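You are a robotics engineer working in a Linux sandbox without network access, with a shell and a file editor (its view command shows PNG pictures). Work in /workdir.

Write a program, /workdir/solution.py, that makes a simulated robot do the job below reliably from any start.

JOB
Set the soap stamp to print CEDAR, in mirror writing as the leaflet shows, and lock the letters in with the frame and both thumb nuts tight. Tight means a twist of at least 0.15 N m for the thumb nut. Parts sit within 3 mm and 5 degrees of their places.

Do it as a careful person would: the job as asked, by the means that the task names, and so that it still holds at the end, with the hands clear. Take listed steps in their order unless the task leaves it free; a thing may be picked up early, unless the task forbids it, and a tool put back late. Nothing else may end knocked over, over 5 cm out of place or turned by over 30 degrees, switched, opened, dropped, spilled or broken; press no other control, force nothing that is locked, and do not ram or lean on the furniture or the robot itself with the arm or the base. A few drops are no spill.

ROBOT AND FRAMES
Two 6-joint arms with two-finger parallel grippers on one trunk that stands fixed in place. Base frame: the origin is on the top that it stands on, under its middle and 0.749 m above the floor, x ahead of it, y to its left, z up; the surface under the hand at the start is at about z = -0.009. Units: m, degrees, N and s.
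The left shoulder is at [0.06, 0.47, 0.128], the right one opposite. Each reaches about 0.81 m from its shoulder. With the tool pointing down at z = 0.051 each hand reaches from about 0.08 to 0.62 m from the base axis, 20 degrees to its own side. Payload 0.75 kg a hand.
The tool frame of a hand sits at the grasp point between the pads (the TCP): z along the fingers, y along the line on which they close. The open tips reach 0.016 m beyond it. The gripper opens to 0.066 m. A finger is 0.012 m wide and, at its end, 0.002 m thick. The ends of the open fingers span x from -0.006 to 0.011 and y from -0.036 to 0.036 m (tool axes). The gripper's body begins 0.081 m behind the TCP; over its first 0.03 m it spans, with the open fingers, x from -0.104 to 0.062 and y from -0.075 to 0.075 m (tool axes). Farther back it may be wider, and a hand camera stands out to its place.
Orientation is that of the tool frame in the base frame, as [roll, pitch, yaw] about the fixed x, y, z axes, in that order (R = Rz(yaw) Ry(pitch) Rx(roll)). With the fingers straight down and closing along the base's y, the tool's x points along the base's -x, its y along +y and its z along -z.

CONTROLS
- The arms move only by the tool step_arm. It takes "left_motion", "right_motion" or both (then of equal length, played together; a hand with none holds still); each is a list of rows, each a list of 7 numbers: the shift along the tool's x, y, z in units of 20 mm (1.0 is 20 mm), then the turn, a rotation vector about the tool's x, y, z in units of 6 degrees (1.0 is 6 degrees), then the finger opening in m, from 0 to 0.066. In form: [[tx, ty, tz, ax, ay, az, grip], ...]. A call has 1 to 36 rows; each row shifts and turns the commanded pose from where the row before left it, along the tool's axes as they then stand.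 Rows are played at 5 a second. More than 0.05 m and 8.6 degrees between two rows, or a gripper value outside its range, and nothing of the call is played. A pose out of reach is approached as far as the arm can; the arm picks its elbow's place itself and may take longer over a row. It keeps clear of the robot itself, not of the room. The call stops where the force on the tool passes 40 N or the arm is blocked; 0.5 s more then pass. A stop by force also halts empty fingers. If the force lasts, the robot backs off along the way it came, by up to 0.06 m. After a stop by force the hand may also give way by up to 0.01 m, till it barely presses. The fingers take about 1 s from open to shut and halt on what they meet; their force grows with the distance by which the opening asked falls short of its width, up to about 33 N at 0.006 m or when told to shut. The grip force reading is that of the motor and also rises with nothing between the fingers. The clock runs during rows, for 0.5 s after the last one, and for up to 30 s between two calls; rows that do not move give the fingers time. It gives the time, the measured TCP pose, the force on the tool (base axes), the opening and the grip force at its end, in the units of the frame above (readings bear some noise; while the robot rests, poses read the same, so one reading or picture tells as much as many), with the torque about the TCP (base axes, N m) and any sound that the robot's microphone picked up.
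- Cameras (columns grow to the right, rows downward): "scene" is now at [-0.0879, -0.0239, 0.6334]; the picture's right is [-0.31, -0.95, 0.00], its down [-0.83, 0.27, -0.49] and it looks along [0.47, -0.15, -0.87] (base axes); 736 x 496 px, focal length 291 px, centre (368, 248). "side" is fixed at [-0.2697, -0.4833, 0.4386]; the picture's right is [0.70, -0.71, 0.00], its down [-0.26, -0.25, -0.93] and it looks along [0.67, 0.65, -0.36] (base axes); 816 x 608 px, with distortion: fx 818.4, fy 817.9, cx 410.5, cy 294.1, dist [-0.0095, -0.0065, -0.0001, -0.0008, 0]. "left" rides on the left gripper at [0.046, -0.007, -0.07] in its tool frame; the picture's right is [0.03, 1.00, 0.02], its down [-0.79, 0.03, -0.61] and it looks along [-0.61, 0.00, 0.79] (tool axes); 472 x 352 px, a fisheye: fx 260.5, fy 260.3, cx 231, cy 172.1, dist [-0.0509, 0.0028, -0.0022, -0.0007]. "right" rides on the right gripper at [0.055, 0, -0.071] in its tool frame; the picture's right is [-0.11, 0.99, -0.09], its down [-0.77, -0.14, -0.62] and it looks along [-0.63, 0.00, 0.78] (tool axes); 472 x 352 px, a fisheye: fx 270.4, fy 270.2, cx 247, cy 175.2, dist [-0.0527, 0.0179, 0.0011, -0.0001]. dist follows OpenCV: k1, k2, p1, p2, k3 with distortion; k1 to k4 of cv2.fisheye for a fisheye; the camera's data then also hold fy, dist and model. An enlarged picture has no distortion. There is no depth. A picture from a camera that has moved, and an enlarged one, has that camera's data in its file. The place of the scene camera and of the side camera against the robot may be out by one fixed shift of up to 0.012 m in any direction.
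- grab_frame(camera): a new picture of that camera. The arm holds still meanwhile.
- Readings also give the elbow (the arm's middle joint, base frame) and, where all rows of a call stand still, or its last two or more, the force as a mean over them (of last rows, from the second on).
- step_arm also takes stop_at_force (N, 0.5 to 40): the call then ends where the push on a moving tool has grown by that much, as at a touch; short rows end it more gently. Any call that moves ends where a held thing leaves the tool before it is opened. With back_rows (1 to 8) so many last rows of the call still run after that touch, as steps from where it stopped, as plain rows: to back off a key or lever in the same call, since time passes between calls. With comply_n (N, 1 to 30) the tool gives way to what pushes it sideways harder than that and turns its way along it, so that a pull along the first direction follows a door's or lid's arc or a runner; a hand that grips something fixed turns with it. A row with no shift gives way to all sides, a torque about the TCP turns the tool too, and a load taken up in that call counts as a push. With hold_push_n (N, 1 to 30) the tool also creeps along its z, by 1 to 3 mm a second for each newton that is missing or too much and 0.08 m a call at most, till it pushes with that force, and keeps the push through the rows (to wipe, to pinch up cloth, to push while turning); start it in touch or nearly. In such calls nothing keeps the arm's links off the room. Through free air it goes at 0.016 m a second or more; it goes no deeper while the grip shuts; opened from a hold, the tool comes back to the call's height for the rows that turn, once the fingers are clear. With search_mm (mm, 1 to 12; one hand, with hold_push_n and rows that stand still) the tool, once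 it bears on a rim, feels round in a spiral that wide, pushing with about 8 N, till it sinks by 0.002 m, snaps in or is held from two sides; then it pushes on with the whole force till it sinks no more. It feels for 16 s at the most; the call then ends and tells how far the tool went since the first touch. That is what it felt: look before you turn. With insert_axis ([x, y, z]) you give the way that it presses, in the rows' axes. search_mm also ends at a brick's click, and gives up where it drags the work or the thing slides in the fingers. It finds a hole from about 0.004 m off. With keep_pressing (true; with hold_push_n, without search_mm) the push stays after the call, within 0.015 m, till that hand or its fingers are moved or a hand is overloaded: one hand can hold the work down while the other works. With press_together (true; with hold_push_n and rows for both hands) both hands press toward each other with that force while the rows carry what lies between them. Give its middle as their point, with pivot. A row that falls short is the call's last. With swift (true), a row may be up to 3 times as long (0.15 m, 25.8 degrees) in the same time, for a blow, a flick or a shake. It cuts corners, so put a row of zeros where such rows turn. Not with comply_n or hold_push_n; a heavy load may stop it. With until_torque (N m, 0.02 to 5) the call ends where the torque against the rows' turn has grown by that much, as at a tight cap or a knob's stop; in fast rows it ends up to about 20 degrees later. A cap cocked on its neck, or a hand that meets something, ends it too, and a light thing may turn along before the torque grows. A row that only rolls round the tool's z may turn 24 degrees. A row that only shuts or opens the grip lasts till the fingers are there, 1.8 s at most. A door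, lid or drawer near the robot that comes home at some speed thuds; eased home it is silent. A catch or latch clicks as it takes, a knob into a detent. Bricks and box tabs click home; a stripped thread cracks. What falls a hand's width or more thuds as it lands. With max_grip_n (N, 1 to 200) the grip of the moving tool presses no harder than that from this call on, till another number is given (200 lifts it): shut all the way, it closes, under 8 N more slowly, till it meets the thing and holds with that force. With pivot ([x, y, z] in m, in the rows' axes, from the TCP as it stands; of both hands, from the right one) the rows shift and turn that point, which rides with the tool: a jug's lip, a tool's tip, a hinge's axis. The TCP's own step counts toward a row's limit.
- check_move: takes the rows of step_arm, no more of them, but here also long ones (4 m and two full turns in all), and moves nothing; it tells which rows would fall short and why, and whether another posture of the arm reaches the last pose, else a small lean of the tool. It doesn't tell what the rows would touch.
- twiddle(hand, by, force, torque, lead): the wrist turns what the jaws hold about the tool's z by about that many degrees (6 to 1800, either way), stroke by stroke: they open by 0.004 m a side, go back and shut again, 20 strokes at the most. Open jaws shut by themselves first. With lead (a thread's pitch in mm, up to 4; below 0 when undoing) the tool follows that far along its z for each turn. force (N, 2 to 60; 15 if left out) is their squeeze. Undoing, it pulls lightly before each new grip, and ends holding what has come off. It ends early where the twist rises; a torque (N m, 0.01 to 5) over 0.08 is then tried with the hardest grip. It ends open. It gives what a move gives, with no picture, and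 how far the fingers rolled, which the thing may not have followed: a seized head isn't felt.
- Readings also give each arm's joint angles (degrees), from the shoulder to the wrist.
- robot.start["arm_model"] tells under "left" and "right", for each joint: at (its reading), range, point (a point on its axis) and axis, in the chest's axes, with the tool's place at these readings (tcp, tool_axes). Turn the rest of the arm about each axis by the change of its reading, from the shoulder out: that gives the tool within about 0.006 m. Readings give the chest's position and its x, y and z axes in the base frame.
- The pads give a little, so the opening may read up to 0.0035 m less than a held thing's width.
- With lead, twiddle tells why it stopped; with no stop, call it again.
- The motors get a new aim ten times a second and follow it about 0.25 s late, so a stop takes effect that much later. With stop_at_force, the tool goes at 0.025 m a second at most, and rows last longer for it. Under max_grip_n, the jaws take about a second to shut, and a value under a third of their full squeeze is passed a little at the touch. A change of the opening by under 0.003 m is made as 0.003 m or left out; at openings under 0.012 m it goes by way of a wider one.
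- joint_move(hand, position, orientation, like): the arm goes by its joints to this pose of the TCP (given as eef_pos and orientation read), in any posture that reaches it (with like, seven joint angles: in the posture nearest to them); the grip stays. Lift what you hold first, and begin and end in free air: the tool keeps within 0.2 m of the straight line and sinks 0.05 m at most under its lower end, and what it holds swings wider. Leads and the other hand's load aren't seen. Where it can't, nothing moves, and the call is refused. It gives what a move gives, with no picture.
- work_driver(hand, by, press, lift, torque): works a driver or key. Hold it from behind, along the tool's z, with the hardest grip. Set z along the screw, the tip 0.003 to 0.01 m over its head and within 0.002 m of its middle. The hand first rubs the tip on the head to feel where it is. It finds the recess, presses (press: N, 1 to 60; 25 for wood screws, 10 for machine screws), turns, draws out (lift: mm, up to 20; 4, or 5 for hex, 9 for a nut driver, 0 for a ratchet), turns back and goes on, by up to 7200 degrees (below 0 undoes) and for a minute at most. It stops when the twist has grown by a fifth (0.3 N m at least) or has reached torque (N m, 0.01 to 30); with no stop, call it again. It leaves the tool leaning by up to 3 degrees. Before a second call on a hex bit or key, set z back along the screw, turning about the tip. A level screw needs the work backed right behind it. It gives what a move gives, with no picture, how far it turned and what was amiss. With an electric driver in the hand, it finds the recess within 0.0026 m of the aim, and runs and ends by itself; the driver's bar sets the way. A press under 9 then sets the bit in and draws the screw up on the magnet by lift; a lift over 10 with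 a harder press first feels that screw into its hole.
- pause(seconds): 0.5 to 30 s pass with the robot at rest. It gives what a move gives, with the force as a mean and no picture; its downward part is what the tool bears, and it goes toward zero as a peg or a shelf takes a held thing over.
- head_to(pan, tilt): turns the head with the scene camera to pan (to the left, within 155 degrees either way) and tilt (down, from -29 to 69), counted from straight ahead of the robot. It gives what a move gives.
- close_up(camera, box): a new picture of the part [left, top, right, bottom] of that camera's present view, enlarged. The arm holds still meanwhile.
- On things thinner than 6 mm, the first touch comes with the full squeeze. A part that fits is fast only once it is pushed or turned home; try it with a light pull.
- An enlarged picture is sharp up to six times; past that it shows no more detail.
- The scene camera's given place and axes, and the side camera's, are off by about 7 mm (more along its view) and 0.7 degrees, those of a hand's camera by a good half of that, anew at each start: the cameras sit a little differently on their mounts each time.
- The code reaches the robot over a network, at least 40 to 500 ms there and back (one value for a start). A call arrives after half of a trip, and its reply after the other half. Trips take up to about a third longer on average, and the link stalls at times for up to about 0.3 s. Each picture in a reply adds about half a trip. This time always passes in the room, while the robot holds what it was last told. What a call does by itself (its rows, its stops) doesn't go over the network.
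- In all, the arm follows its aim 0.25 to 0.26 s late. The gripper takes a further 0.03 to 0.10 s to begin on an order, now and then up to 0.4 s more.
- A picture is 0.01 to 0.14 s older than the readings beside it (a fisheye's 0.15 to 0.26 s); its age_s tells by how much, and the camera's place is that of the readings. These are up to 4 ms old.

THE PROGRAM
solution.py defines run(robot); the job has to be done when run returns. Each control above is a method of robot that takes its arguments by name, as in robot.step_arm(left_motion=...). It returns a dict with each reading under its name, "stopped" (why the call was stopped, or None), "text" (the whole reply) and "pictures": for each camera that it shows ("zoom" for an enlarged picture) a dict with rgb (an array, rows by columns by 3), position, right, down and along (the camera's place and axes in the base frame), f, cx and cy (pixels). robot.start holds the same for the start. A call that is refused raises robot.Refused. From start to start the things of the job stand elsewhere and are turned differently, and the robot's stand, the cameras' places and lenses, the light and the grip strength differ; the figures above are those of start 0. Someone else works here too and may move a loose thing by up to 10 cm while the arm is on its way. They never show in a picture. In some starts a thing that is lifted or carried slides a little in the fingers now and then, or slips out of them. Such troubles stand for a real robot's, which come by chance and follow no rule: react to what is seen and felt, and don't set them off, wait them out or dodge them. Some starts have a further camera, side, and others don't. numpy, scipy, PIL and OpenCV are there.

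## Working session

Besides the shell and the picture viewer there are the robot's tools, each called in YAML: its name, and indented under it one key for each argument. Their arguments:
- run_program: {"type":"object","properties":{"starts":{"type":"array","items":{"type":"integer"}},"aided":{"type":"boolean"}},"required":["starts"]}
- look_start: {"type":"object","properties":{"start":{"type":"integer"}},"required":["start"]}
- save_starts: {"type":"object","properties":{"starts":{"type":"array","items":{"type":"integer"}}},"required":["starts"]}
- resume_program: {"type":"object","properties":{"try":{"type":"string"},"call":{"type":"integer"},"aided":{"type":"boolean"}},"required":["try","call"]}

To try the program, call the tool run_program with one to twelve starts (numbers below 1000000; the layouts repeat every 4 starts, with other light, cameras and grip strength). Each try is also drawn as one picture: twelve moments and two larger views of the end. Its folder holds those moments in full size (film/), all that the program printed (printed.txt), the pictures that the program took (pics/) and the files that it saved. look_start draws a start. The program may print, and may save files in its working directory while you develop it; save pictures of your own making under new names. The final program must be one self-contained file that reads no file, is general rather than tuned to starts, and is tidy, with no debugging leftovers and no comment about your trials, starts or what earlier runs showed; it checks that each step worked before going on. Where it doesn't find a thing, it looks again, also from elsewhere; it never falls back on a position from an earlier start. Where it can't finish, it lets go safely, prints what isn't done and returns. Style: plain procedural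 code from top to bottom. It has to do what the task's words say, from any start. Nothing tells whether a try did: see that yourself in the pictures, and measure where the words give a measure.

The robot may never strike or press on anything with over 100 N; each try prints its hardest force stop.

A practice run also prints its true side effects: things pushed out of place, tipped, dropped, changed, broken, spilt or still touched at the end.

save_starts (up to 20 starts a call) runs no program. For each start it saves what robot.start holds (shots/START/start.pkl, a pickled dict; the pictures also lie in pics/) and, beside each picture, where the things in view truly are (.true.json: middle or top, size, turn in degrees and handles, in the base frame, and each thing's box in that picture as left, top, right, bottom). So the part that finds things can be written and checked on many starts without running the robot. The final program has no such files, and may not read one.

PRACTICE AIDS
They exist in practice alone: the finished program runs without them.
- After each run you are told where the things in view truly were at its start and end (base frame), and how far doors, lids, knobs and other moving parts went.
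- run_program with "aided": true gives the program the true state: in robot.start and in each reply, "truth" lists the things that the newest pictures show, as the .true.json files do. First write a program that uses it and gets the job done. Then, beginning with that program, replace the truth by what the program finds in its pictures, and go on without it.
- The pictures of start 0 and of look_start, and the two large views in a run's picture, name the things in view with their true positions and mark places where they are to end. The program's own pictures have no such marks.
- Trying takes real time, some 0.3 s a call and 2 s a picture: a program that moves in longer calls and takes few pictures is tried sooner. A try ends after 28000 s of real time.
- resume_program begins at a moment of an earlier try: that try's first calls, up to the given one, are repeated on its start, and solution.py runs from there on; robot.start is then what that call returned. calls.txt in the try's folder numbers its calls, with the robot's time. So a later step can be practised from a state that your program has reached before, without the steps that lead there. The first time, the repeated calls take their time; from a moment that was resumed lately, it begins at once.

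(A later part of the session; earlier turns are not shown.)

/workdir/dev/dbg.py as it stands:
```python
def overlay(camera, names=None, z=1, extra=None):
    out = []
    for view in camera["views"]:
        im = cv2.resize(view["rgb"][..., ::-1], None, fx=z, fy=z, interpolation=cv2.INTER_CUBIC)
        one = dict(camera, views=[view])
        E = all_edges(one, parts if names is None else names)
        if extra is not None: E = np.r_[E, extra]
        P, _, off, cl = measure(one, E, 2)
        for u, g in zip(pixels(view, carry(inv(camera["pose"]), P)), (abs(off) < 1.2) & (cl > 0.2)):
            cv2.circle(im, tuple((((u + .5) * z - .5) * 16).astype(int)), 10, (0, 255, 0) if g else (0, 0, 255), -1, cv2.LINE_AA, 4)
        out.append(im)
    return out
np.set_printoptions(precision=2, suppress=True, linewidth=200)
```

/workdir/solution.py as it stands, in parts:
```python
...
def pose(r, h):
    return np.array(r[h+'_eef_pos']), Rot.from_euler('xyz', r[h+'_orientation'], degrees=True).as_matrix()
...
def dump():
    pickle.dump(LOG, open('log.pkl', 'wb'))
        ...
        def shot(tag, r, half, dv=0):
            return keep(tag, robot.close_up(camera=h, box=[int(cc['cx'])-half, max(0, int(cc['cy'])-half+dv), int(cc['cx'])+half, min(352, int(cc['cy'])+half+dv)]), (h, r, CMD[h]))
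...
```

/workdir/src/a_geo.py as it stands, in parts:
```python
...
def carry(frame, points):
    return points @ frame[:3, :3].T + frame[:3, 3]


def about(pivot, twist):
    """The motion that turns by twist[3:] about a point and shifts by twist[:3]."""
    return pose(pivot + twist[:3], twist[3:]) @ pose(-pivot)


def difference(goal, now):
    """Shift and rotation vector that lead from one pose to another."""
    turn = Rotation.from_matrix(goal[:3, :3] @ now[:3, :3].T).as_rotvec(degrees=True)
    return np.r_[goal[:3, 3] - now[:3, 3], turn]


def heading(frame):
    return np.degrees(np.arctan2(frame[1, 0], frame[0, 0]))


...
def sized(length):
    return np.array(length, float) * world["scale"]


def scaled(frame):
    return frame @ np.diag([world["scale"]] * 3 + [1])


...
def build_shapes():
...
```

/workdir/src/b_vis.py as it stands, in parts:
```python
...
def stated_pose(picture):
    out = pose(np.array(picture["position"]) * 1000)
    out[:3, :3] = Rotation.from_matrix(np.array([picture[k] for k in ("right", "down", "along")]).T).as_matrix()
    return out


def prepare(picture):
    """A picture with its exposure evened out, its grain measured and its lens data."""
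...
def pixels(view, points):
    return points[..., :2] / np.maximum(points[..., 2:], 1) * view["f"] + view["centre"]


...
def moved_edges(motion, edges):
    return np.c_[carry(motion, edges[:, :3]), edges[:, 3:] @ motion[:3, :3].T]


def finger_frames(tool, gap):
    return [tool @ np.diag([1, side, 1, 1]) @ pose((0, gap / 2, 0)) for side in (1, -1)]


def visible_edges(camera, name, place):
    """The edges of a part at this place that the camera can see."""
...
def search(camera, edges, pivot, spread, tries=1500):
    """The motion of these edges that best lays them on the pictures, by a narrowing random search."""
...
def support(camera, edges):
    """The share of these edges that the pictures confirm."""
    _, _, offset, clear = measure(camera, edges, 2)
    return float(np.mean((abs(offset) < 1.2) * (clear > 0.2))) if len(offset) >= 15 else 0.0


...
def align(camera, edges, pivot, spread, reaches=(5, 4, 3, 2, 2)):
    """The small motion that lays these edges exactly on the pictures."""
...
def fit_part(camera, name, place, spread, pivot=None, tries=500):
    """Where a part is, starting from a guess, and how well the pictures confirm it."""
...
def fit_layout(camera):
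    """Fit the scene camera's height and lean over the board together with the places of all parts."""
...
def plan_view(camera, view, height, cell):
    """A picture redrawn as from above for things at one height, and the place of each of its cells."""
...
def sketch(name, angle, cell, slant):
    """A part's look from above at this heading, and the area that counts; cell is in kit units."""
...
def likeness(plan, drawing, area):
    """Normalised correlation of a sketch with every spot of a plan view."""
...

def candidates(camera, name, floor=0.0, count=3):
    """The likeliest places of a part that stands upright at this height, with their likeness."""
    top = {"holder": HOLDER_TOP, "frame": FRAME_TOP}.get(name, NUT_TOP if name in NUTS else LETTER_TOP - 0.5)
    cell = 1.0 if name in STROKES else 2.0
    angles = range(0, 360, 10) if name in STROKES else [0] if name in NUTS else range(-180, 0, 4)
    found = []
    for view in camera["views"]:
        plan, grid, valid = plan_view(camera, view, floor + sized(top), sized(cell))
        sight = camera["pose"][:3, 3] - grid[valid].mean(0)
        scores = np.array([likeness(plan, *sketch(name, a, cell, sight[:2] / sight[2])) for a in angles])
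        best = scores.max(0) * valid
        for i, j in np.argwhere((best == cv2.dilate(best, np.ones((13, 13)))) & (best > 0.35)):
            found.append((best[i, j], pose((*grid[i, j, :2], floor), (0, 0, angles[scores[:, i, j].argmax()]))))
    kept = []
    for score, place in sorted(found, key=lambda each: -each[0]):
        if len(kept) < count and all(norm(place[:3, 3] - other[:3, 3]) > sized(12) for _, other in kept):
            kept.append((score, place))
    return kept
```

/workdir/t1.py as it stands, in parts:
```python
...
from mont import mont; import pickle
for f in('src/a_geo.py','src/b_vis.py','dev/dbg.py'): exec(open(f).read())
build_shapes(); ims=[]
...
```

View /workdir/m.png

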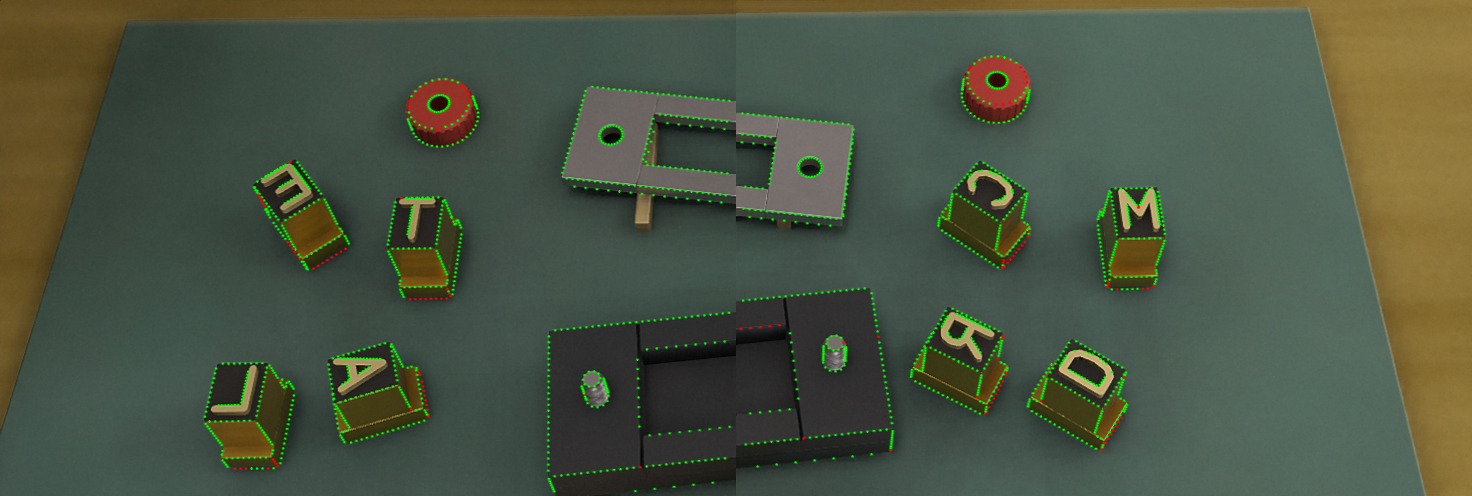

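```bash
cd /workdir; python3 - <<'E'
s=open('src/b_vis.py').read()
a=s.index('def candidates(')
s=s[:a]+'''def cream_patches(plan, grid, valid):
    """A plan view cut down to a strip of those patches where yellow strokes lie on a dark ground."""
    def mean(layer):
        return cv2.GaussianBlur(layer, (0, 0), 5)

    light, yellow = plan[..., 0], plan[..., 2]
    score = (mean(light * yellow) - mean(light) * mean(yellow)) * valid
    peaks = np.argwhere(score == cv2.dilate(score, np.ones((13, 13))))
    peaks = peaks[np.argsort(-score[tuple(peaks.T)])[:36]]
    span = np.arange(-26, 26)
    rows = np.clip(peaks[:, 0, None, None] + span[:, None], 0, len(score) - 1)
    columns = np.clip(peaks[:, 1, None, None] + span, 0, score.shape[1] - 1)
    middle = (abs(span[:, None]) < 15) & (abs(span) < 15)
    return [np.concatenate(tiles) for tiles in (plan[rows, columns], grid[rows, columns], valid[rows, columns] & middle)]


def candidates(camera, name, floor=0.0, count=3):
    """The likeliest places of a part that stands upright at this height, with their likeness."""
    if name in STROKES:
        top, cell, angles = LETTER_TOP - 0.5, 1.0, range(0, 360, 10)
    elif name in NUTS:
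        top, cell, angles = NUT_TOP, 2.0, [0]
    else:
        top, cell, angles = HOLDER_TOP if name == "holder" else FRAME_TOP, 3.5, range(-180, 0, 5)
    found = []
    for view in camera["views"]:
        plan, grid, valid = plan_view(camera, view, floor + sized(top), sized(cell))
        sight = camera["pose"][:3, 3] - grid[valid].mean(0)
        if name in STROKES:
            plan, grid, valid = cream_patches(plan, grid, valid)
        scores = np.array([likeness(plan, *sketch(name, a, cell, sight[:2] / sight[2])) for a in angles])
        best = scores.max(0) * valid
        for i, j in np.argwhere((best == cv2.dilate(best, np.ones((13, 13)))) & (best > 0.35)):
            found.append((best[i, j], pose((*grid[i, j, :2], floor), (0, 0, angles[scores[:, i, j].argmax()]))))
    kept = []
    for score, place in sorted(found, key=lambda each: -each[0]):
        if len(kept) < count and all(norm(place[:3, 3] - other[:3, 3]) > sized(12) for _, other in kept):
            kept.append((score, place))
    return kept
'''
open('src/b_vis.py','w').write(s)
E
cat > src/c_arm.py <<'E'


# ---------------------------------------------------------------- arm model and its calibration
# world["errors"] holds the board's pose (6) and size (1) against the robot, then for each arm its joint
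# offsets (6), its sag (2) and its camera's seat (6). A Kalman filter refines them with every picture.

class Setback(Exception):
    """A step did not work out; the scene has to be looked at again."""


def forward(arm, joints):
    """The tool's pose at these joint readings, and its rates per degree of each joint."""
    frame, axes, points = np.eye(4), [], []
    for axis, point, angle in zip(arm["axes"], arm["points"], joints - arm["at"]):
        axes.append(frame[:3, :3] @ axis)
        points.append(carry(frame, point))
        frame = frame @ about(point, np.r_[0, 0, 0, axis * angle])
    frame = frame @ arm["tool"]
    return frame, np.c_[np.radians(np.cross(axes, frame[:3, 3] - points)), axes].T


def true_tool(arm, joints, errors=None):
    """Where the tool really is over the board at these joint readings."""
    errors = world["errors"] if errors is None else errors
    own = errors[arm["errors"]]
    sag = own[6:8] * (np.sin(np.radians([joints[1], joints[1] + joints[2]])) - [0.5, 1])
    frame = pose(errors[:3], errors[3:6]) @ forward(arm, joints + own[:6] + np.r_[0, sag, 0, 0, 0])[0]
    frame[:3, 3] += errors[6] / 100 * (frame[:3, 3] - world["eye"])
    return frame


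def camera_seat(arm, errors=None):
    errors = world["errors"] if errors is None else errors
    return about(np.array([PAD_X, 0, TIP]), errors[arm["errors"]][8:]) @ arm["seat"]


def solve_joints(arm, goal, joints, reached):
    for _ in range(25):
        miss = difference(goal, reached(joints))
        if abs(miss).max() < 0.002:
            return joints
        rates = forward(arm, joints)[1]
        step = np.linalg.solve(rates.T @ rates + 1e-4 * np.eye(6), rates.T @ miss)
        joints = joints + step * min(1, 25 / abs(step).max())
    return None


def joints_for(arm, goal):
    """The joint readings that put the tool at this pose, or None where that is out of easy reach."""
    out = goal[:2, 3] - arm["points"][0, :2]
    swing = np.degrees(np.arctan2(out[1], out[0]))
    roll = (swing - heading(goal)) % 360 - 180
    seed = np.array([swing * arm["axes"][0, 2], 20, 80, 0, 80, roll * arm["axes"][0, 2]])
    joints = solve_joints(arm, goal, seed, lambda q: true_tool(arm, q))
    if joints is None:
        return None
    joints[5] = (joints[5] + 180) % 360 - 180
    fits = (joints > arm["range"][:, 0] + 2).all() and (joints < arm["range"][:, 1] - 2).all()
    return joints if fits and joints[2] > 26 else None


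def learn(arm, seen):
    """Refine the calibration with the pose at which a hand's camera was seen to be."""
    def camera_at(errors):
        return true_tool(arm, arm["joints"], errors) @ camera_seat(arm, errors) @ inv(arm["seat"])

    prior, doubt = world["errors"], world["doubt"]
    drift = np.zeros(len(prior))
    drift[arm["errors"]][:6] = 0.02
    doubt = doubt + np.diag(drift ** 2)
    errors = prior
    for _ in range(2):
        expected = camera_at(errors)
        rates = np.array([difference(camera_at(errors + 0.01 * unit), expected) / 0.01
                          for unit in np.eye(len(prior))]).T
        gain = doubt @ rates.T @ inv(rates @ doubt @ rates.T + np.diag([0.45] * 3 + [0.2] * 3) ** 2)
        errors = prior + gain @ (difference(seen @ inv(arm["seat"]), expected) + rates @ (errors - prior))
    world["errors"], world["doubt"] = errors, doubt - gain @ rates @ doubt


def set_up_arms(robot):
    start = robot.start
    chest = pose(np.array(start["chest position"]) * 1000)
    chest[:3, :3] = Rotation.from_matrix(np.array(start["chest axes"]).T).as_matrix()
    for k, hand in enumerate(HANDS):
        model = start["arm_model"][hand]
        axes = np.array(model["axis"])[JOINTS] @ chest[:3, :3].T
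        tool = pose(np.array(model["tcp"]) * 1000)
        tool[:3, :3] = Rotation.from_matrix(np.array(model["tool_axes"]).T).as_matrix()
        arms[hand] = {"hand": hand, "side": 1 - 2 * k, "axes": axes / norm(axes, axis=1)[:, None],
                      "points": carry(chest, np.array(model["point"])[JOINTS] * 1000), "tool": chest @ tool,
                      "at": np.array(model["at"])[JOINTS], "range": np.array(model["range"])[JOINTS],
                      "errors": slice(7 + 14 * k, 21 + 14 * k), "opening": 50.0, "held": None, "parked": False,
                      "lag": np.array([[0.18, 1.8, 0.9, 0.2, 0.25, 0.12], [-0.18, 0.15, -0.05, -0.2, -0.25, -0.12]]),
                      "lens": start["pictures"][hand],
                      "seat": inv(read_pose(start, hand)) @ stated_pose(start["pictures"][hand])}
    take_readings(start)
    spread = [10, 10, 10, 0.1, 0.1, 1, 3] + 2 * [1.5, 1, 1, 3.5, 3, 3.5, 0.4, 0.5, 0.25, 0.25, 0.25, 0.3, 0.3, 0.3]
    world.update(errors=np.zeros(len(spread)), doubt=np.diag(np.array(spread) ** 2), eye=np.zeros(3))


# ---------------------------------------------------------------- moving
# Friction makes each joint stop short of its aim by a lag that depends on the way it last turned.

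def read_pose(reply, hand):
    out = pose(np.array(reply[hand + "_eef_pos"]) * 1000)
    out[:3, :3] = Rotation.from_euler("xyz", reply[hand + "_orientation"], degrees=True).as_matrix()
    return out


def take_readings(reply):
    for hand, arm in arms.items():
        joints = np.array(reply[hand + "_joint angles"])[JOINTS]
        frame, rates = forward(arm, joints)
        miss = difference(read_pose(reply, hand), frame)
        arm["joints"] = joints + np.linalg.solve(rates.T @ rates + 9 * np.eye(6), rates.T @ miss)
        arm["gap"] = reply[hand + "_finger_gap"] * 1000
    return reply


def tool_now(arm):
    return true_tool(arm, arm["joints"])


def play(robot, arm, aims, rest=1, pace=30.0, **options):
    """Lead the commanded joints through these aims, with the tool going straight from each to the next."""
    rows, last = [], forward(arm, arm["aim"])[0]
    for aim in aims:
        first, final = last, forward(arm, aim)[0]
        turn = aim - arm["aim"]
        swept = abs(turn[[0, 3, 5]]).sum() + abs(turn[[1, 2, 4]].sum())
        count = int(max(norm(final[:3, 3] - first[:3, 3]) / pace, swept / 8)) + 1
        for share in np.arange(1, count + 1) / count:
            frame = forward(arm, arm["aim"] + share * turn)[0]
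            frame[:3, 3] = first[:3, 3] + share * (final[:3, 3] - first[:3, 3])
            step = difference(inv(last) @ frame, np.eye(4))
            rows.append([*(step[:3] / 20).tolist(), *(step[3:] / 6).tolist(), arm["opening"] / 1000])
            last = frame
        arm["aim"] = aim
    rows += [[0.0] * 6 + [arm["opening"] / 1000]] * rest
    arm["parked"] = False
    for k in range(0, len(rows), 36):
        reply = take_readings(robot.step_arm(**{arm["hand"] + "_motion": rows[k:k + 36]}, **options))
        if reply["stopped"]:
            arm["aim"] = arm["joints"] - arm["lag"].mean(0)
            raise Setback(f"the {arm['hand']} arm was stopped: {reply['stopped']}")
    return reply


def turn_joints(robot, arm, turn, **how):
    """Turn each joint by so much, allowing for its lag; joints with no turn keep their aim."""
    way, before, each = (turn > 0).astype(int), arm["joints"], np.arange(6)
    aim = np.where(abs(turn) > 0.02, before + turn - arm["lag"][way, each], arm["aim"])
    reply = play(robot, arm, [aim], **how)
    followed = (arm["joints"] - before) * np.sign(turn) > 0.06
    stuck = ~followed & (abs(turn) > 0.02)
    change = np.clip(arm["joints"] - aim - arm["lag"][way, each], -0.3, 0.3)
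    arm["lag"][way, each] += change * (0.5 * followed + 0.3 * stuck)
    return reply


def move(robot, arm, goal, **how):
    joints = joints_for(arm, goal)
    if joints is None:
        raise Setback(f"a pose is out of the {arm['hand']} arm's reach")
    return turn_joints(robot, arm, joints - arm["joints"], **how)


def set_fingers(robot, arm, opening, rest=3, **options):
    arm["opening"] = float(np.clip(opening, 0, 66))
    return play(robot, arm, [], rest=rest, **options)


def pointing_down(position, angle):
    """The tool's pose with the fingers down and its x axis, the camera's side, at this heading."""
    return pose(position, (0, 0, angle)) @ pose(turn=(180, 0, 0))


def park(robot, arm):
    """Take the arm beside its own base, out of the way and out of the pictures."""
    if arm["parked"]:
        return
    goal = pointing_down((250, 410 * arm["side"], 210), 180)
    take_readings(robot.joint_move(hand=arm["hand"], position=(goal[:3, 3] / 1000).tolist(),
                                   orientation=[180, 0, 180], like=[17, -30, 0, 120, 0, 90, 17]))
    arm["aim"] = solve_joints(arm, goal, arm["joints"], lambda q: forward(arm, q)[0])
    arm["parked"] = True
E
cat > src/d_look.py <<'E'


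# ---------------------------------------------------------------- looking

def scene_spots(points):
    lens = world["lens"]
    local = carry(inv(world["scene"]), np.array(points, float))
    return local[:, :2] / local[:, 2:] * lens["f"] + [lens["cx"], lens["cy"]]


def scene_camera(robot, middles, zoom):
    """Enlarged pictures of the scene camera round these pixels."""
    size = np.array(world["lens"]["rgb"].shape[1::-1])
    half, views = np.ceil(size / zoom / 2), []
    for middle in middles:
        middle = np.clip(np.round(middle), half, size - half)
        reply = robot.close_up(camera="scene", box=[int(v) for v in (*(middle - half), *(middle + half))])
        views.append(prepare(reply["pictures"]["zoom"]))
    return {"pose": world["scene"], "views": views, "fingers": []}


def overview(robot, middle, width):
    spots = scene_spots([middle, np.add(middle, (0, width, 0))])
    return scene_camera(robot, spots[:1], max(1.0, world["lens"]["rgb"].shape[1] / norm(spots[1] - spots[0])))


def close_ups(robot, names):
    """Fully enlarged scene pictures that together show these parts."""
    room, tiles = np.array(world["lens"]["rgb"].shape[1::-1]) / 5.6 - 8, []
    for name in sorted(names, key=lambda name: parts[name][1, 3]):
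        spots = scene_spots(carry(scaled(parts[name]), shapes[name]["corners"]))
        for k, tile in enumerate(tiles):
            if (np.ptp(np.r_[tile, spots], axis=0) < room).all():
                tiles[k] = np.r_[tile, spots]
                break
        else:
            tiles.append(spots)
    return scene_camera(robot, [(tile.min(0) + tile.max(0)) / 2 for tile in tiles], 5.6)


def flat_spread(name, shift=2.0):
    return [shift, shift, 0, 0, 0, 0 if name in NUTS else 2.5 * shift if name in STROKES else shift]


def kind(name):
    return "nut" if name in NUTS else "block" if name in STROKES else name


def discover(camera, name, floor=0.0):
    """The best place for a part among those that look like it and are not taken by another of its kind."""
    best = (0.0, None)
    for score, place in candidates(camera, name, floor, 5 if name in NUTS else 3):
        if any(other != name and kind(other) == kind(name) and norm((there - place)[:2, 3]) < sized(11)
               for other, there in parts.items()):
            continue
        place, confirmed = fit_part(camera, name, place, flat_spread(name, 2.5))
        if confirmed > 0.6 and score > 0.5 and score + confirmed > best[0]:
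            best = (score + confirmed, place)
    return best


def find_kit(robot, pan, down):
    """Find all parts with the scene camera, and that camera's pose over the board."""
    parts.clear()
    take_readings(robot.head_to(pan=pan, tilt=down))
    take_readings(robot.pause(seconds=1))
    world["lens"] = robot.grab_frame(camera="scene")["pictures"]["scene"]
    world["scene"] = stated_pose(world["lens"])
    world["eye"] = eye = world["scene"][:3, 3].copy()
    camera, fits = overview(robot, (300, 0, 0), 850), []
    for world["scale"] in (0.88, 0.98, 1.08, 1.18, 1.3):
        for score, place in candidates(camera, "holder", count=1):
            place, confirmed = fit_part(camera, "holder", place, [12, 6, 20, 0, 0, 2], tries=2000)
            ratio = eye[2] / (eye[2] - place[2, 3])
            place[:3, 3] = eye + ratio * (place[:3, 3] - eye)
            fits.append((confirmed + score, world["scale"] * ratio, place))
    if not fits:
        return False
    _, world["scale"], parts["holder"] = max(fits, key=lambda fit: fit[0])
    camera = overview(robot, parts["holder"][:3, 3] + (45, 0, 0), 620)
    for name in ("frame",) + NUTS + tuple(STROKES):
        _, place = discover(camera, name, 7.5 * (name == "frame"))
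        if place is not None:
            parts[name] = place
    camera = close_ups(robot, parts)
    for name in parts:
        parts[name], _ = fit_part(camera, name, parts[name], flat_spread(name, 1))
    fit_layout(camera)
    world["scene"] = camera["pose"]
    for name in list(parts):
        if support(camera, visible_edges(camera, name, parts[name])) < 0.65:
            del parts[name]
    return all(name in parts for name in ("holder", "frame") + NUTS + tuple(WORD))


def hand_camera(robot, arm, half=118):
    """An enlarged picture of what lies at and below the fingertips."""
    lens = arm["lens"]
    top = max(0, int(lens["cy"]) - 172)
    corners = [int(lens["cx"]) - half, top, int(lens["cx"]) + half, min(top + 2 * half, len(lens["rgb"]))]
    view = prepare(robot.close_up(camera=arm["hand"], box=corners)["pictures"]["zoom"])
    return {"pose": tool_now(arm) @ camera_seat(arm), "views": [view],
            "fingers": finger_frames(inv(camera_seat(arm)), arm["gap"])}


def within_reach(arm, position, radius):
    out = position[:2] - arm["points"][0, :2]
    return np.r_[arm["points"][0, :2] + out * min(1, radius / norm(out)), position[2]]


def calibrate(robot, arm):
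    """Look at the kit from a few sides, to learn where the camera sits and how the joint readings are off."""
    side, shots = arm["side"], []
    for shift, angle in (((40, 90 * side, 160), 90 * side), ((30, 190 * side, 120), 100 * side),
                         ((10, 40 * side, 130), 170 * side), ((110, 80 * side, 110), 30 * side)):
        move(robot, arm, pointing_down(within_reach(arm, parts["holder"][:3, 3] + shift, 520), angle), rest=3)
        shots.append((arm["joints"], arm["gap"], hand_camera(robot, arm, 140)))
    gap = np.mean([gap for _, gap, _ in shots])
    edges = np.concatenate([moved_edges(frame, shapes["finger"]["edges"]) for frame in finger_frames(np.eye(4), gap)])
    camera = {"pose": arm["seat"], "views": [shot["views"][0] for _, _, shot in shots]}
    tip, spread = np.array([PAD_X, 0, TIP]), np.array([4, 4, 4, 0.25, 0.25, 0.25])
    camera["pose"] = inv(search(camera, edges, tip, spread, 3000)) @ camera["pose"]
    arm["seat"] = camera["pose"] = inv(align(camera, edges, tip, spread)) @ camera["pose"]
    if support(camera, edges) < 0.6:
        raise Setback(f"the {arm['hand']} camera does not show its fingers clearly")
    good = 0
    for arm["joints"], _, camera in shots:
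        camera.update(pose=tool_now(arm) @ camera_seat(arm), fingers=finger_frames(inv(camera_seat(arm)), gap))
        spread = np.array([3, 3, 3, 0.7, 0.7, 0.7] if good else [8, 8, 8, 3, 3, 3])
        if fit_camera(camera, parts, tool_now(arm)[:3, 3], spread, 2000 if good else 10000) > 0.65:
            learn(arm, camera["pose"])
            good += 1
    if good < 3:
        raise Setback(f"the {arm['hand']} camera does not show the kit where the scene camera does")


def settle_scale():
    """Give the map the true size that the arms' travel has shown."""
    ratio = 1 / (1 + world["errors"][6] / 100)
    shift = world["eye"] * (ratio - 1)
    for frame in [*parts.values(), world["scene"]]:
        frame[:3, 3] = frame[:3, 3] * ratio - shift * (1, 1, 0)
    world["scale"] *= ratio
    world["errors"][2] += shift[2]
    world["errors"][6] = 0
    world["doubt"] -= np.outer(world["doubt"][6], world["doubt"][6]) / world["doubt"][6, 6]
E
cat >> dev/dbg.py <<'E'
import time, pickle
_fc = fit_camera
def fit_camera(camera, names, pivot, spread, tries=0):
    p0 = camera["pose"]; s = _fc(camera, names, pivot, spread, tries)
    if tries: print('  fit_camera', round(s, 2), difference(camera["pose"] @ inv(p0) @ pose(pivot), pose(pivot)))
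    return s
E
cat > dev/e4.py <<'E'
def run(robot):
    t0 = time.time(); build_shapes(); set_up_arms(robot)
    for a in arms.values(): park(robot, a)
    print(find_kit(robot, 0, 58), world['scale'], list(parts), time.time()-t0)
    for a in arms.values():
        s0 = a['seat']; calibrate(robot, a); park(robot, a); print('seat', difference(a['seat'], s0), 'err', world['errors'][:7], world['errors'][a['errors']])
    settle_scale(); print(world['scale'], time.time()-t0)
    B = inv(pose(world['errors'][:3], world['errors'][3:6]))
    print({n: (B@parts[n])[:3, 3].round(1).tolist() for n in ('holder', 'C', 'E')})
    arm = arms['left' if parts['holder'][1, 3] > 50 else 'right']
    move(robot, arm, pointing_down(parts['holder'][:3, 3]+(0, 0, 70), heading(parts['holder'])+180*(arm['side'] > 0)), rest=3)
    out = []
    def see(tag):
        cam = hand_camera(robot, arm); t = tool_now(arm)
        s = fit_camera(cam, parts, t[:3, 3], np.array([1, 1, 1, .3, .3, .3]))
        T = cam['pose']@inv(camera_seat(arm)); qv = solve_joints(arm, T, arm['joints'], lambda q: true_tool(arm, q))
        out.append((tag, arm['aim'].copy(), arm['joints'].copy(), qv, T, t, s)); return cam
    cv2.imwrite('ov.png', overlay(see('0'), z=2)[0])
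    for i in range(2): play(robot, arm, [], rest=2); see('still')
    for j, sg, n in ((0, 1, 7), (3, 1, 9), (4, -1, 8), (2, 1, 9), (1, 1, 8)):
        for i in range(n):
            play(robot, arm, [arm['aim']+np.eye(6)[j]*0.08*sg], rest=2); see(f'j{j}')
    pickle.dump(out, open('out.pkl', 'wb'))
E
cat > dev/build.sh <<'E'
#!/bin/bash
cd /workdir; cat src/*.py "$@" > solution.py
E
chmod +x dev/build.sh; dev/build.sh dev/dbg.py dev/e4.py
```

```text
(no output)
```

run_program:
  starts: [0,2]

```text
start 0: the program ran to its end; ended at 177 s after 115 calls; force stops 0; side effects: none; picture: runs/006_start0/film.png
truly, at the start (base frame, m): stamp type holder middle [0.281, 0.026, 0.019], turned -107.0 degrees; letter r block middle [0.31, 0.158, 0.017], turned -57.0 degrees; letter a block middle [0.265, -0.122, 0.017], turned 119.0 degrees; letter d block middle [0.256, -0.176, 0.017], turned 78.0 degrees; letter e block middle [0.37, 0.213, 0.017], turned 83.0 degrees; letter c block middle [0.327, -0.139, 0.017], turned 162.0 degrees; keeper frame middle [0.377, 0.002, 0.01], turned 91.0 degrees; thumb nut middle [0.417, 0.154, 0.006], turned 110.0 degrees; thumb nut middle [0.359, -0.161, 0.006], turned -36.0 degrees; letter t block middle [0.361, 0.155, 0.017], turned -99.0 degrees; letter l block middle [0.304, 0.223, 0.017], turned -98.0 degrees; letter m block middle [0.31, -0.188, 0.017], turned -99.0 degrees; soap stamp kit board middle [0.332, 0.015, -0.001], turned -99.0 degrees; leaflet middle [0.606, 0.051, 0.124], turned -98.0 degrees
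truly, at the end (base frame, m): stamp type holder middle [0.281, 0.026, 0.019], turned -107.0 degrees; letter r block middle [0.31, 0.158, 0.017], turned -57.0 degrees; letter a block middle [0.265, -0.122, 0.017], turned 119.0 degrees; letter d block middle [0.256, -0.176, 0.017], turned 78.0 degrees; letter e block middle [0.37, 0.213, 0.017], turned 83.0 degrees; letter c block middle [0.327, -0.139, 0.017], turned 162.0 degrees; keeper frame middle [0.377, 0.002, 0.01], turned 91.0 degrees; thumb nut middle [0.417, 0.154, 0.006], turned 110.0 degrees; thumb nut middle [0.359, -0.161, 0.006], turned -36.0 degrees; soap stamp kit board middle [0.332, 0.015, -0.001], turned -99.0 degrees; letter t block middle [0.361, 0.155, 0.017], turned -99.0 degrees; letter l block middle [0.304, 0.223, 0.017], turned -98.0 degrees; letter m block middle [0.31, -0.188, 0.017], turned -99.0 degrees; leaflet middle [0.606, 0.051, 0.124], turned -98.0 degrees
True 1.1929099412063053 ['holder', 'frame', 'nut 1', 'nut 2', 'C', 'E', 'D', 'A', 'R', 'T', 'M'] 37.036173820495605
  fit_camera 0.91 [-5.4   0.72  6.65 -1.55  4.04 -2.79]
  fit_camera 0.87 [-1.54  0.55 -0.41  0.19  0.14 -0.21]
  fit_camera 0.96 [-0.99 -2.12  1.21 -0.13  0.05  0.1 ]
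  fit_camera 0.91 [-0.21  0.36 -1.65  0.34  0.14  0.04]
seat [-2.48  0.81  0.12 -0.06  0.27 -0.18] err [-1.96 -3.13 10.12 -0.05  0.09  0.48  1.95] [-0.48 -0.26 -0.78  3.87  2.35 -4.11  0.08  0.    0.15 -0.08 -0.01  0.2  -0.03  0.04]
  fit_camera 0.85 [-11.61 -14.67   5.35   0.68   5.12  -1.04]
  fit_camera 0.89 [1.53 0.36 0.61 0.06 0.14 0.08]
  fit_camera 0.94 [-1.52  0.06  0.13  0.16  0.06 -0.2 ]
  fit_camera 0.91 [-0.02 -0.73 -0.14  0.15  0.01 -0.11]
seat [-6.05  3.82  6.79  0.5  -0.01  0.03] err [-9.05 -5.46  8.75 -0.03  0.1  -0.05  2.44] [-1.88 -0.62 -0.6   4.55  3.6  -1.43  0.12  0.1   0.16 -0.09 -0.   -0.08 -0.12 -0.  ]
1.1645367355721177 76.09461426734924
{'holder': [276.2, 26.1, 6.9], 'C': [321.2, -137.0, 6.9], 'E': [299.0, 220.8, 7.0]}

start 2: the program ran to its end; ended at 130 s after 115 calls; force stops 0; side effects: none; picture: runs/006_start2/film.png
truly, at the start (base frame, m): stamp type holder middle [0.228, 0.082, 0.021], turned -78.0 degrees; letter r block middle [0.25, -0.029, 0.02], turned -24.0 degrees; letter a block middle [0.213, 0.232, 0.02], turned -156.0 degrees; letter d block middle [0.24, -0.075, 0.02], turned 151.0 degrees; letter e block middle [0.287, 0.282, 0.02], turned -45.0 degrees; letter c block middle [0.316, -0.037, 0.02], turned -34.0 degrees; keeper frame middle [0.335, 0.1, 0.013], turned -92.0 degrees; thumb nut middle [0.347, 0.241, 0.009], turned 154.0 degrees; thumb nut middle [0.385, -0.041, 0.009], turned -154.0 degrees; letter m block middle [0.311, -0.095, 0.02], turned -84.0 degrees; soap stamp kit board middle [0.283, 0.093, 0.002], turned -84.0 degrees; letter t block middle [0.277, 0.228, 0.02], turned -84.0 degrees; letter l block middle [0.201, 0.276, 0.02], turned -84.0 degrees; leaflet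 middle [0.541, 0.176, 0.127], turned -85.0 degrees
truly, at the end (base frame, m): stamp type holder middle [0.228, 0.082, 0.021], turned -78.0 degrees; letter r block middle [0.25, -0.029, 0.02], turned -24.0 degrees; letter a block middle [0.213, 0.232, 0.02], turned -156.0 degrees; letter d block middle [0.24, -0.075, 0.02], turned 151.0 degrees; letter e block middle [0.287, 0.282, 0.02], turned -45.0 degrees; letter c block middle [0.316, -0.037, 0.02], turned -34.0 degrees; keeper frame middle [0.335, 0.1, 0.013], turned -92.0 degrees; thumb nut middle [0.347, 0.241, 0.009], turned 154.0 degrees; thumb nut middle [0.385, -0.041, 0.009], turned -154.0 degrees; soap stamp kit board middle [0.283, 0.093, 0.002], turned -84.0 degrees; letter t block middle [0.277, 0.228, 0.02], turned -84.0 degrees; letter l block middle [0.201, 0.276, 0.02], turned -84.0 degrees; letter m block middle [0.311, -0.095, 0.02], turned -84.0 degrees; leaflet middle [0.541, 0.176, 0.127], turned -85.0 degrees
True 1.2196184268207133 ['holder', 'frame', 'nut 1', 'nut 2', 'C', 'E', 'D', 'A', 'R', 'T', 'L', 'M'] 35.490784883499146
  fit_camera 0.89 [-13.06   7.17   2.42   1.66  -2.12   0.24]
  fit_camera 0.94 [ 1.11  5.04 -0.36  0.01 -0.04  0.03]
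  fit_camera 0.9 [-1.22 -2.57 -1.09 -0.26 -0.02 -0.01]
  fit_camera 0.97 [2.23 0.37 0.47 0.03 0.05 0.09]
seat [ 6.72  2.95  0.12 -0.15  0.17 -0.18] err [-23.85  -1.16  16.61   0.06  -0.07   1.1    4.24] [ 1.75  0.59 -1.76 -2.67  1.32  1.46  0.03  0.04  0.36  0.   -0.02  0.13  0.07 -0.01]
  fit_camera 0.87 [-6.01 -2.69  6.69  0.28 -1.05 -0.77]
  fit_camera 0.9 [-1.76  0.83  1.71  0.06  0.09  0.04]
  fit_camera 0.93 [-0.98  1.66  0.8  -0.01 -0.11 -0.01]
  fit_camera 0.92 [ 1.3  -0.08  0.27 -0.22  0.21 -0.02]
seat [ 1.74 -1.69 -3.82  0.3  -0.01  0.48] err [-31.87   0.67  19.87   0.02  -0.07   0.1    4.33] [ 0.14 -0.11 -0.61 -0.8   0.09 -0.12  0.04 -0.03  0.42  0.18 -0.02 -0.04 -0.1  -0.01]
1.1690444332270495 70.66634130477905
{'holder': [230.9, 81.5, 6.2], 'C': [317.5, -37.0, 6.1], 'E': [290.4, 279.1, 6.1]}
```

```bash
cd /workdir && ls && wc -l src/*.py dev/*.py && cat src/a_geo.py
```

```text
dev
m.png
m2.png
pics
runs
shots
solution.py
src
start0
t1.py
  191 src/a_geo.py
  343 src/b_vis.py
  187 src/c_arm.py
  146 src/d_look.py
   60 dev/base.py
  150 dev/cal.py
   21 dev/cal2.py
   11 dev/cal3.py
   29 dev/cal4.py
   53 dev/cal5.py
   19 dev/dbg.py
   28 dev/e1.py
   24 dev/e2.py
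   33 dev/e3.py
   23 dev/e4.py
   13 dev/mont.py
   13 dev/pl.py
 1344 total
"""Set the soap stamp to CEDAR, put the keeper frame on and tighten both thumb nuts.

Lengths are in mm and angles in degrees. Poses are 4 x 4 matrices in the frame of the kit board (z = 0 on
its top). The parts are found by fitting their edges to pictures; the same fits calibrate the arms.
"""
import itertools

import cv2
import numpy as np
from numpy.linalg import inv, norm
from scipy.spatial import ConvexHull
from scipy.spatial.transform import Rotation

# Proportions of the kit, in units that are scaled to the kit at hand.
HOLDER_X, HOLDER_Y, HOLDER_FOOT, HOLDER_TOP = 70.0, 25.05, 1.9, 19.6
POCKET_X, POCKET_Y, POCKET_FLOOR = 41.9, 14.85, 11.2
STUD_X, STUD_R, STUD_TIP_R, STUD_TOP = 54.75, 3.53, 2.64, 32.35
BLOCK_X, BLOCK_Y, BLOCK_TOP, FOOT_Y, FOOT_TOP = 7.9, 9.76, 27.55, 13.43, 8.38
LETTER_TOP, STROKE_R = 29.9, 1.25
FRAME_X, FRAME_Y, FRAME_TOP, WINDOW_X, WINDOW_Y, HOLE_R = 68.1, 19.67, 5.05, 41.47, 10.77, 4.03
NUT_R, NUT_FACE_R, NUT_BORE_R, NUT_TOP = 12.0, 10.8, 3.7, 10.75
STROKES = {
    "C": [[(-4.6, 4.4), (-2.05, 6.75), (1.15, 6.75), (3.6, 4.5), (4.5, 0), (3.6, -4.5), (1.15, -6.75),
           (-2.05, -6.75), (-4.6, -4.4)]],
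    "E": [[(-4.4, 6.75), (4.5, 6.75), (4.5, -6.75), (-4.4, -6.75)], [(4.5, 0), (-2.55, 0)]],
    "D": [[(4.5, 6.75), (-1.55, 6.75), (-3.6, 4.6), (-4.45, 0), (-3.6, -4.6), (-1.55, -6.75), (4.5, -6.75),
           (4.5, 6.75)]],
    "A": [[(-4.95, -6.75), (0, 6.75), (4.95, -6.75)], [(-3.4, -2.6), (3.4, -2.6)]],
    "R": [[(4.5, -6.75), (4.5, 6.75), (-1.65, 6.75), (-3.45, 5.4), (-4, 3.1), (-3.45, 0.9), (-1.65, -0.45),
           (4.5, -0.45)], [(-0.3, -0.45), (-4.45, -6.75)]],
    "T": [[(-4.95, 6.75), (4.95, 6.75)], [(0, 6.75), (0, -6.75)]],
    "L": [[(4.5, 6.75), (4.5, -6.75), (-4.5, -6.75)]],
    "M": [[(-4.95, -6.75), (-4.95, 6.75), (0, -1.7), (4.95, 6.75), (4.95, -6.75)]],
}
WORD = "CEDAR"
NUTS = ("nut 1", "nut 2")
HANDS = ("left", "right")
JOINTS = [0, 1, 3, 4, 5, 6]
TIP = 15.5
PAD_X = 3.0

shapes = {}
parts = {}
arms = {}
world = {}
random = np.random.default_rng(0)


# ---------------------------------------------------------------- poses

def pose(shift=(0, 0, 0), turn=(0, 0, 0)):
    out = np.eye(4)
    out[:3, :3] = cv2.Rodrigues(np.radians(np.array(turn, float)))[0]
    out[:3, 3] = shift
    return out


def up(height):
    return pose((0, 0, height))


def spin(angle):
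    return pose(turn=(0, 0, angle))


def carry(frame, points):
    return points @ frame[:3, :3].T + frame[:3, 3]


def about(pivot, twist):
    """The motion that turns by twist[3:] about a point and shifts by twist[:3]."""
    return pose(pivot + twist[:3], twist[3:]) @ pose(-pivot)


def difference(goal, now):
    """Shift and rotation vector that lead from one pose to another."""
    turn = Rotation.from_matrix(goal[:3, :3] @ now[:3, :3].T).as_rotvec(degrees=True)
    return np.r_[goal[:3, 3] - now[:3, 3], turn]


def heading(frame):
    return np.degrees(np.arctan2(frame[1, 0], frame[0, 0]))


def tilt(frame):
    return np.degrees(np.arccos(np.clip(frame[2, 2], -1, 1)))


def sized(length):
    return np.array(length, float) * world["scale"]


def scaled(frame):
    return frame @ np.diag([world["scale"]] * 3 + [1])


# ---------------------------------------------------------------- shapes
# Edges are rows of point and direction; solids are convex, given by their corners.

def line(a, b, spacing=1.6):
    a, b = np.array(a, float), np.array(b, float)
    count = max(1, int(norm(b - a) / spacing) - 1)
    along = (np.arange(count)[:, None] + 1) / (count + 1)
    return [np.c_[a + along * (b - a), np.tile((b - a) / norm(b - a), (count, 1))]]


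def rectangle(x, y, z, spacing=1.6):
    return [edge for s in (1, -1) for edge in line((-x, s * y, z), (x, s * y, z), spacing)
            + line((s * x, -y, z), (s * x, y, z), spacing)]


def uprights(x, y, low, high):
    return [line((a * x, b * y, low), (a * x, b * y, high))[0] for a in (1, -1) for b in (1, -1)]


def circle(x, radius, z, count):
    a = np.arange(count) * 2 * np.pi / count
    return [np.c_[x + radius * np.cos(a), radius * np.sin(a), z + 0 * a, -np.sin(a), np.cos(a), 0 * a]]


def box(xs, ys, zs):
    return [np.array(list(itertools.product(xs, ys, zs)), float)]


def walls(x, y, inner_x, inner_y, zs):
    return [solid for s in (1, -1) for solid in box((s * inner_x, s * x), (-y, y), zs)
            + box((-x, x), (s * inner_y, s * y), zs)]


def drum(x, radius, low, high):
    return [np.concatenate(circle(x, radius, low, 16) + circle(x, radius, high, 16))[:, :3]]


def planes(corners):
    return np.unique(ConvexHull(corners).equations.round(5), axis=0)


def letter_outline(letter):
    """The rim of a raised letter; its outside lies to the right of each edge's direction."""
    strokes = [np.array(pair, float) for path in STROKES[letter] for pair in zip(path, path[1:])]
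    rim = []
    for a, b in strokes + [stroke[::-1] for stroke in strokes]:
        side = np.array([b[1] - a[1], a[0] - b[0]]) / norm(b - a) * STROKE_R
        rim += line((*(a + side), LETTER_TOP), (*(b + side), LETTER_TOP), 1.0)
    rim = np.concatenate(rim)
    for a, b in strokes:
        share = np.clip((rim[:, :2] - a) @ (b - a) / norm(b - a) ** 2, 0, 1)
        rim = rim[norm(rim[:, :2] - a - share[:, None] * (b - a), axis=1) > STROKE_R - 0.01]
    return rim


def add_shape(name, edges, solids, drums=(), rim=None):
    solids = solids + [drum(*each)[0] for each in drums]
    shapes[name] = {"edges": np.concatenate(edges), "drums": drums, "rim": rim,
                    "corners": np.concatenate(solids), "solids": [planes(each) for each in solids]}


def build_shapes():
    ends = (STUD_X, -STUD_X)
    add_shape("holder",
              rectangle(HOLDER_X, HOLDER_Y, HOLDER_TOP, 2) + rectangle(HOLDER_X, HOLDER_Y, HOLDER_FOOT, 6)
              + uprights(HOLDER_X, HOLDER_Y, HOLDER_FOOT, HOLDER_TOP) + rectangle(POCKET_X, POCKET_Y, HOLDER_TOP, 3)
              + [circle(x, STUD_TIP_R, STUD_TOP, 10)[0] for x in ends]
              + [circle(x, STUD_R, HOLDER_TOP, 12)[0] for x in ends],
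              walls(HOLDER_X, HOLDER_Y, POCKET_X, POCKET_Y, (HOLDER_FOOT, HOLDER_TOP))
              + box((-HOLDER_X, HOLDER_X), (-HOLDER_Y, HOLDER_Y), (HOLDER_FOOT, POCKET_FLOOR)),
              [(x, STUD_R, HOLDER_TOP - 0.5, STUD_TOP - 1.2) for x in ends])
    add_shape("frame",
              rectangle(FRAME_X, FRAME_Y, FRAME_TOP, 2) + rectangle(FRAME_X, FRAME_Y, 0, 4)
              + rectangle(WINDOW_X, WINDOW_Y, FRAME_TOP, 2) + rectangle(WINDOW_X, WINDOW_Y, 0, 4)
              + [circle(x, HOLE_R, FRAME_TOP, 24)[0] for x in ends],
              walls(FRAME_X, FRAME_Y, WINDOW_X, WINDOW_Y, (0, FRAME_TOP)))
    for name in NUTS:
        add_shape(name, circle(0, NUT_FACE_R, NUT_TOP, 28) + circle(0, NUT_BORE_R, NUT_TOP, 28)
                  + circle(0, NUT_R, 0.9, 40), drum(0, NUT_FACE_R, 0, NUT_TOP), [(0, NUT_R, 0.9, NUT_TOP - 1)])
    for letter in STROKES:
        add_shape(letter,
                  rectangle(BLOCK_X, BLOCK_Y, BLOCK_TOP) + uprights(BLOCK_X, BLOCK_Y, FOOT_TOP, BLOCK_TOP)
                  + rectangle(BLOCK_X, FOOT_Y, 0) + uprights(BLOCK_X, FOOT_Y, 0, FOOT_TOP)
                  + rectangle(BLOCK_X, FOOT_Y, FOOT_TOP)[::2]
                  + [line((a * BLOCK_X, b * BLOCK_Y, FOOT_TOP), (a * BLOCK_X, b * FOOT_Y, FOOT_TOP), 1)[0]
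                     for a in (1, -1) for b in (1, -1)],
                  box((-BLOCK_X, BLOCK_X), (-FOOT_Y, FOOT_Y), (0, FOOT_TOP))
                  + box((-BLOCK_X, BLOCK_X), (-BLOCK_Y, BLOCK_Y), (0, BLOCK_TOP))
                  + box((-5.8, 5.8), (-8, 8), (0, LETTER_TOP)), rim=letter_outline(letter))
    # A finger is in mm in the tool's frame, as it stands on the +y side with the gripper shut.
    add_shape("finger",
              line((8.32, -0.1, 15.56), (-1.48, -0.2, 15.31), 0.7) + line((-1.48, -0.2, 15.31), (-16.16, 3.92, -25))
              + line((8.26, 1.4, 15.87), (12.4, 10.69, -5), 1),
              [np.concatenate(box((-1.5, 8.3), (-0.2, 1.4), (15.8,)) + box((-18, 17.5), (4.4, 22), (-30,))),
               np.concatenate(box((-16, 16), (4, 19), (-22,)) + box((-24, 27), (6, 45), (-38, -60)))])
```

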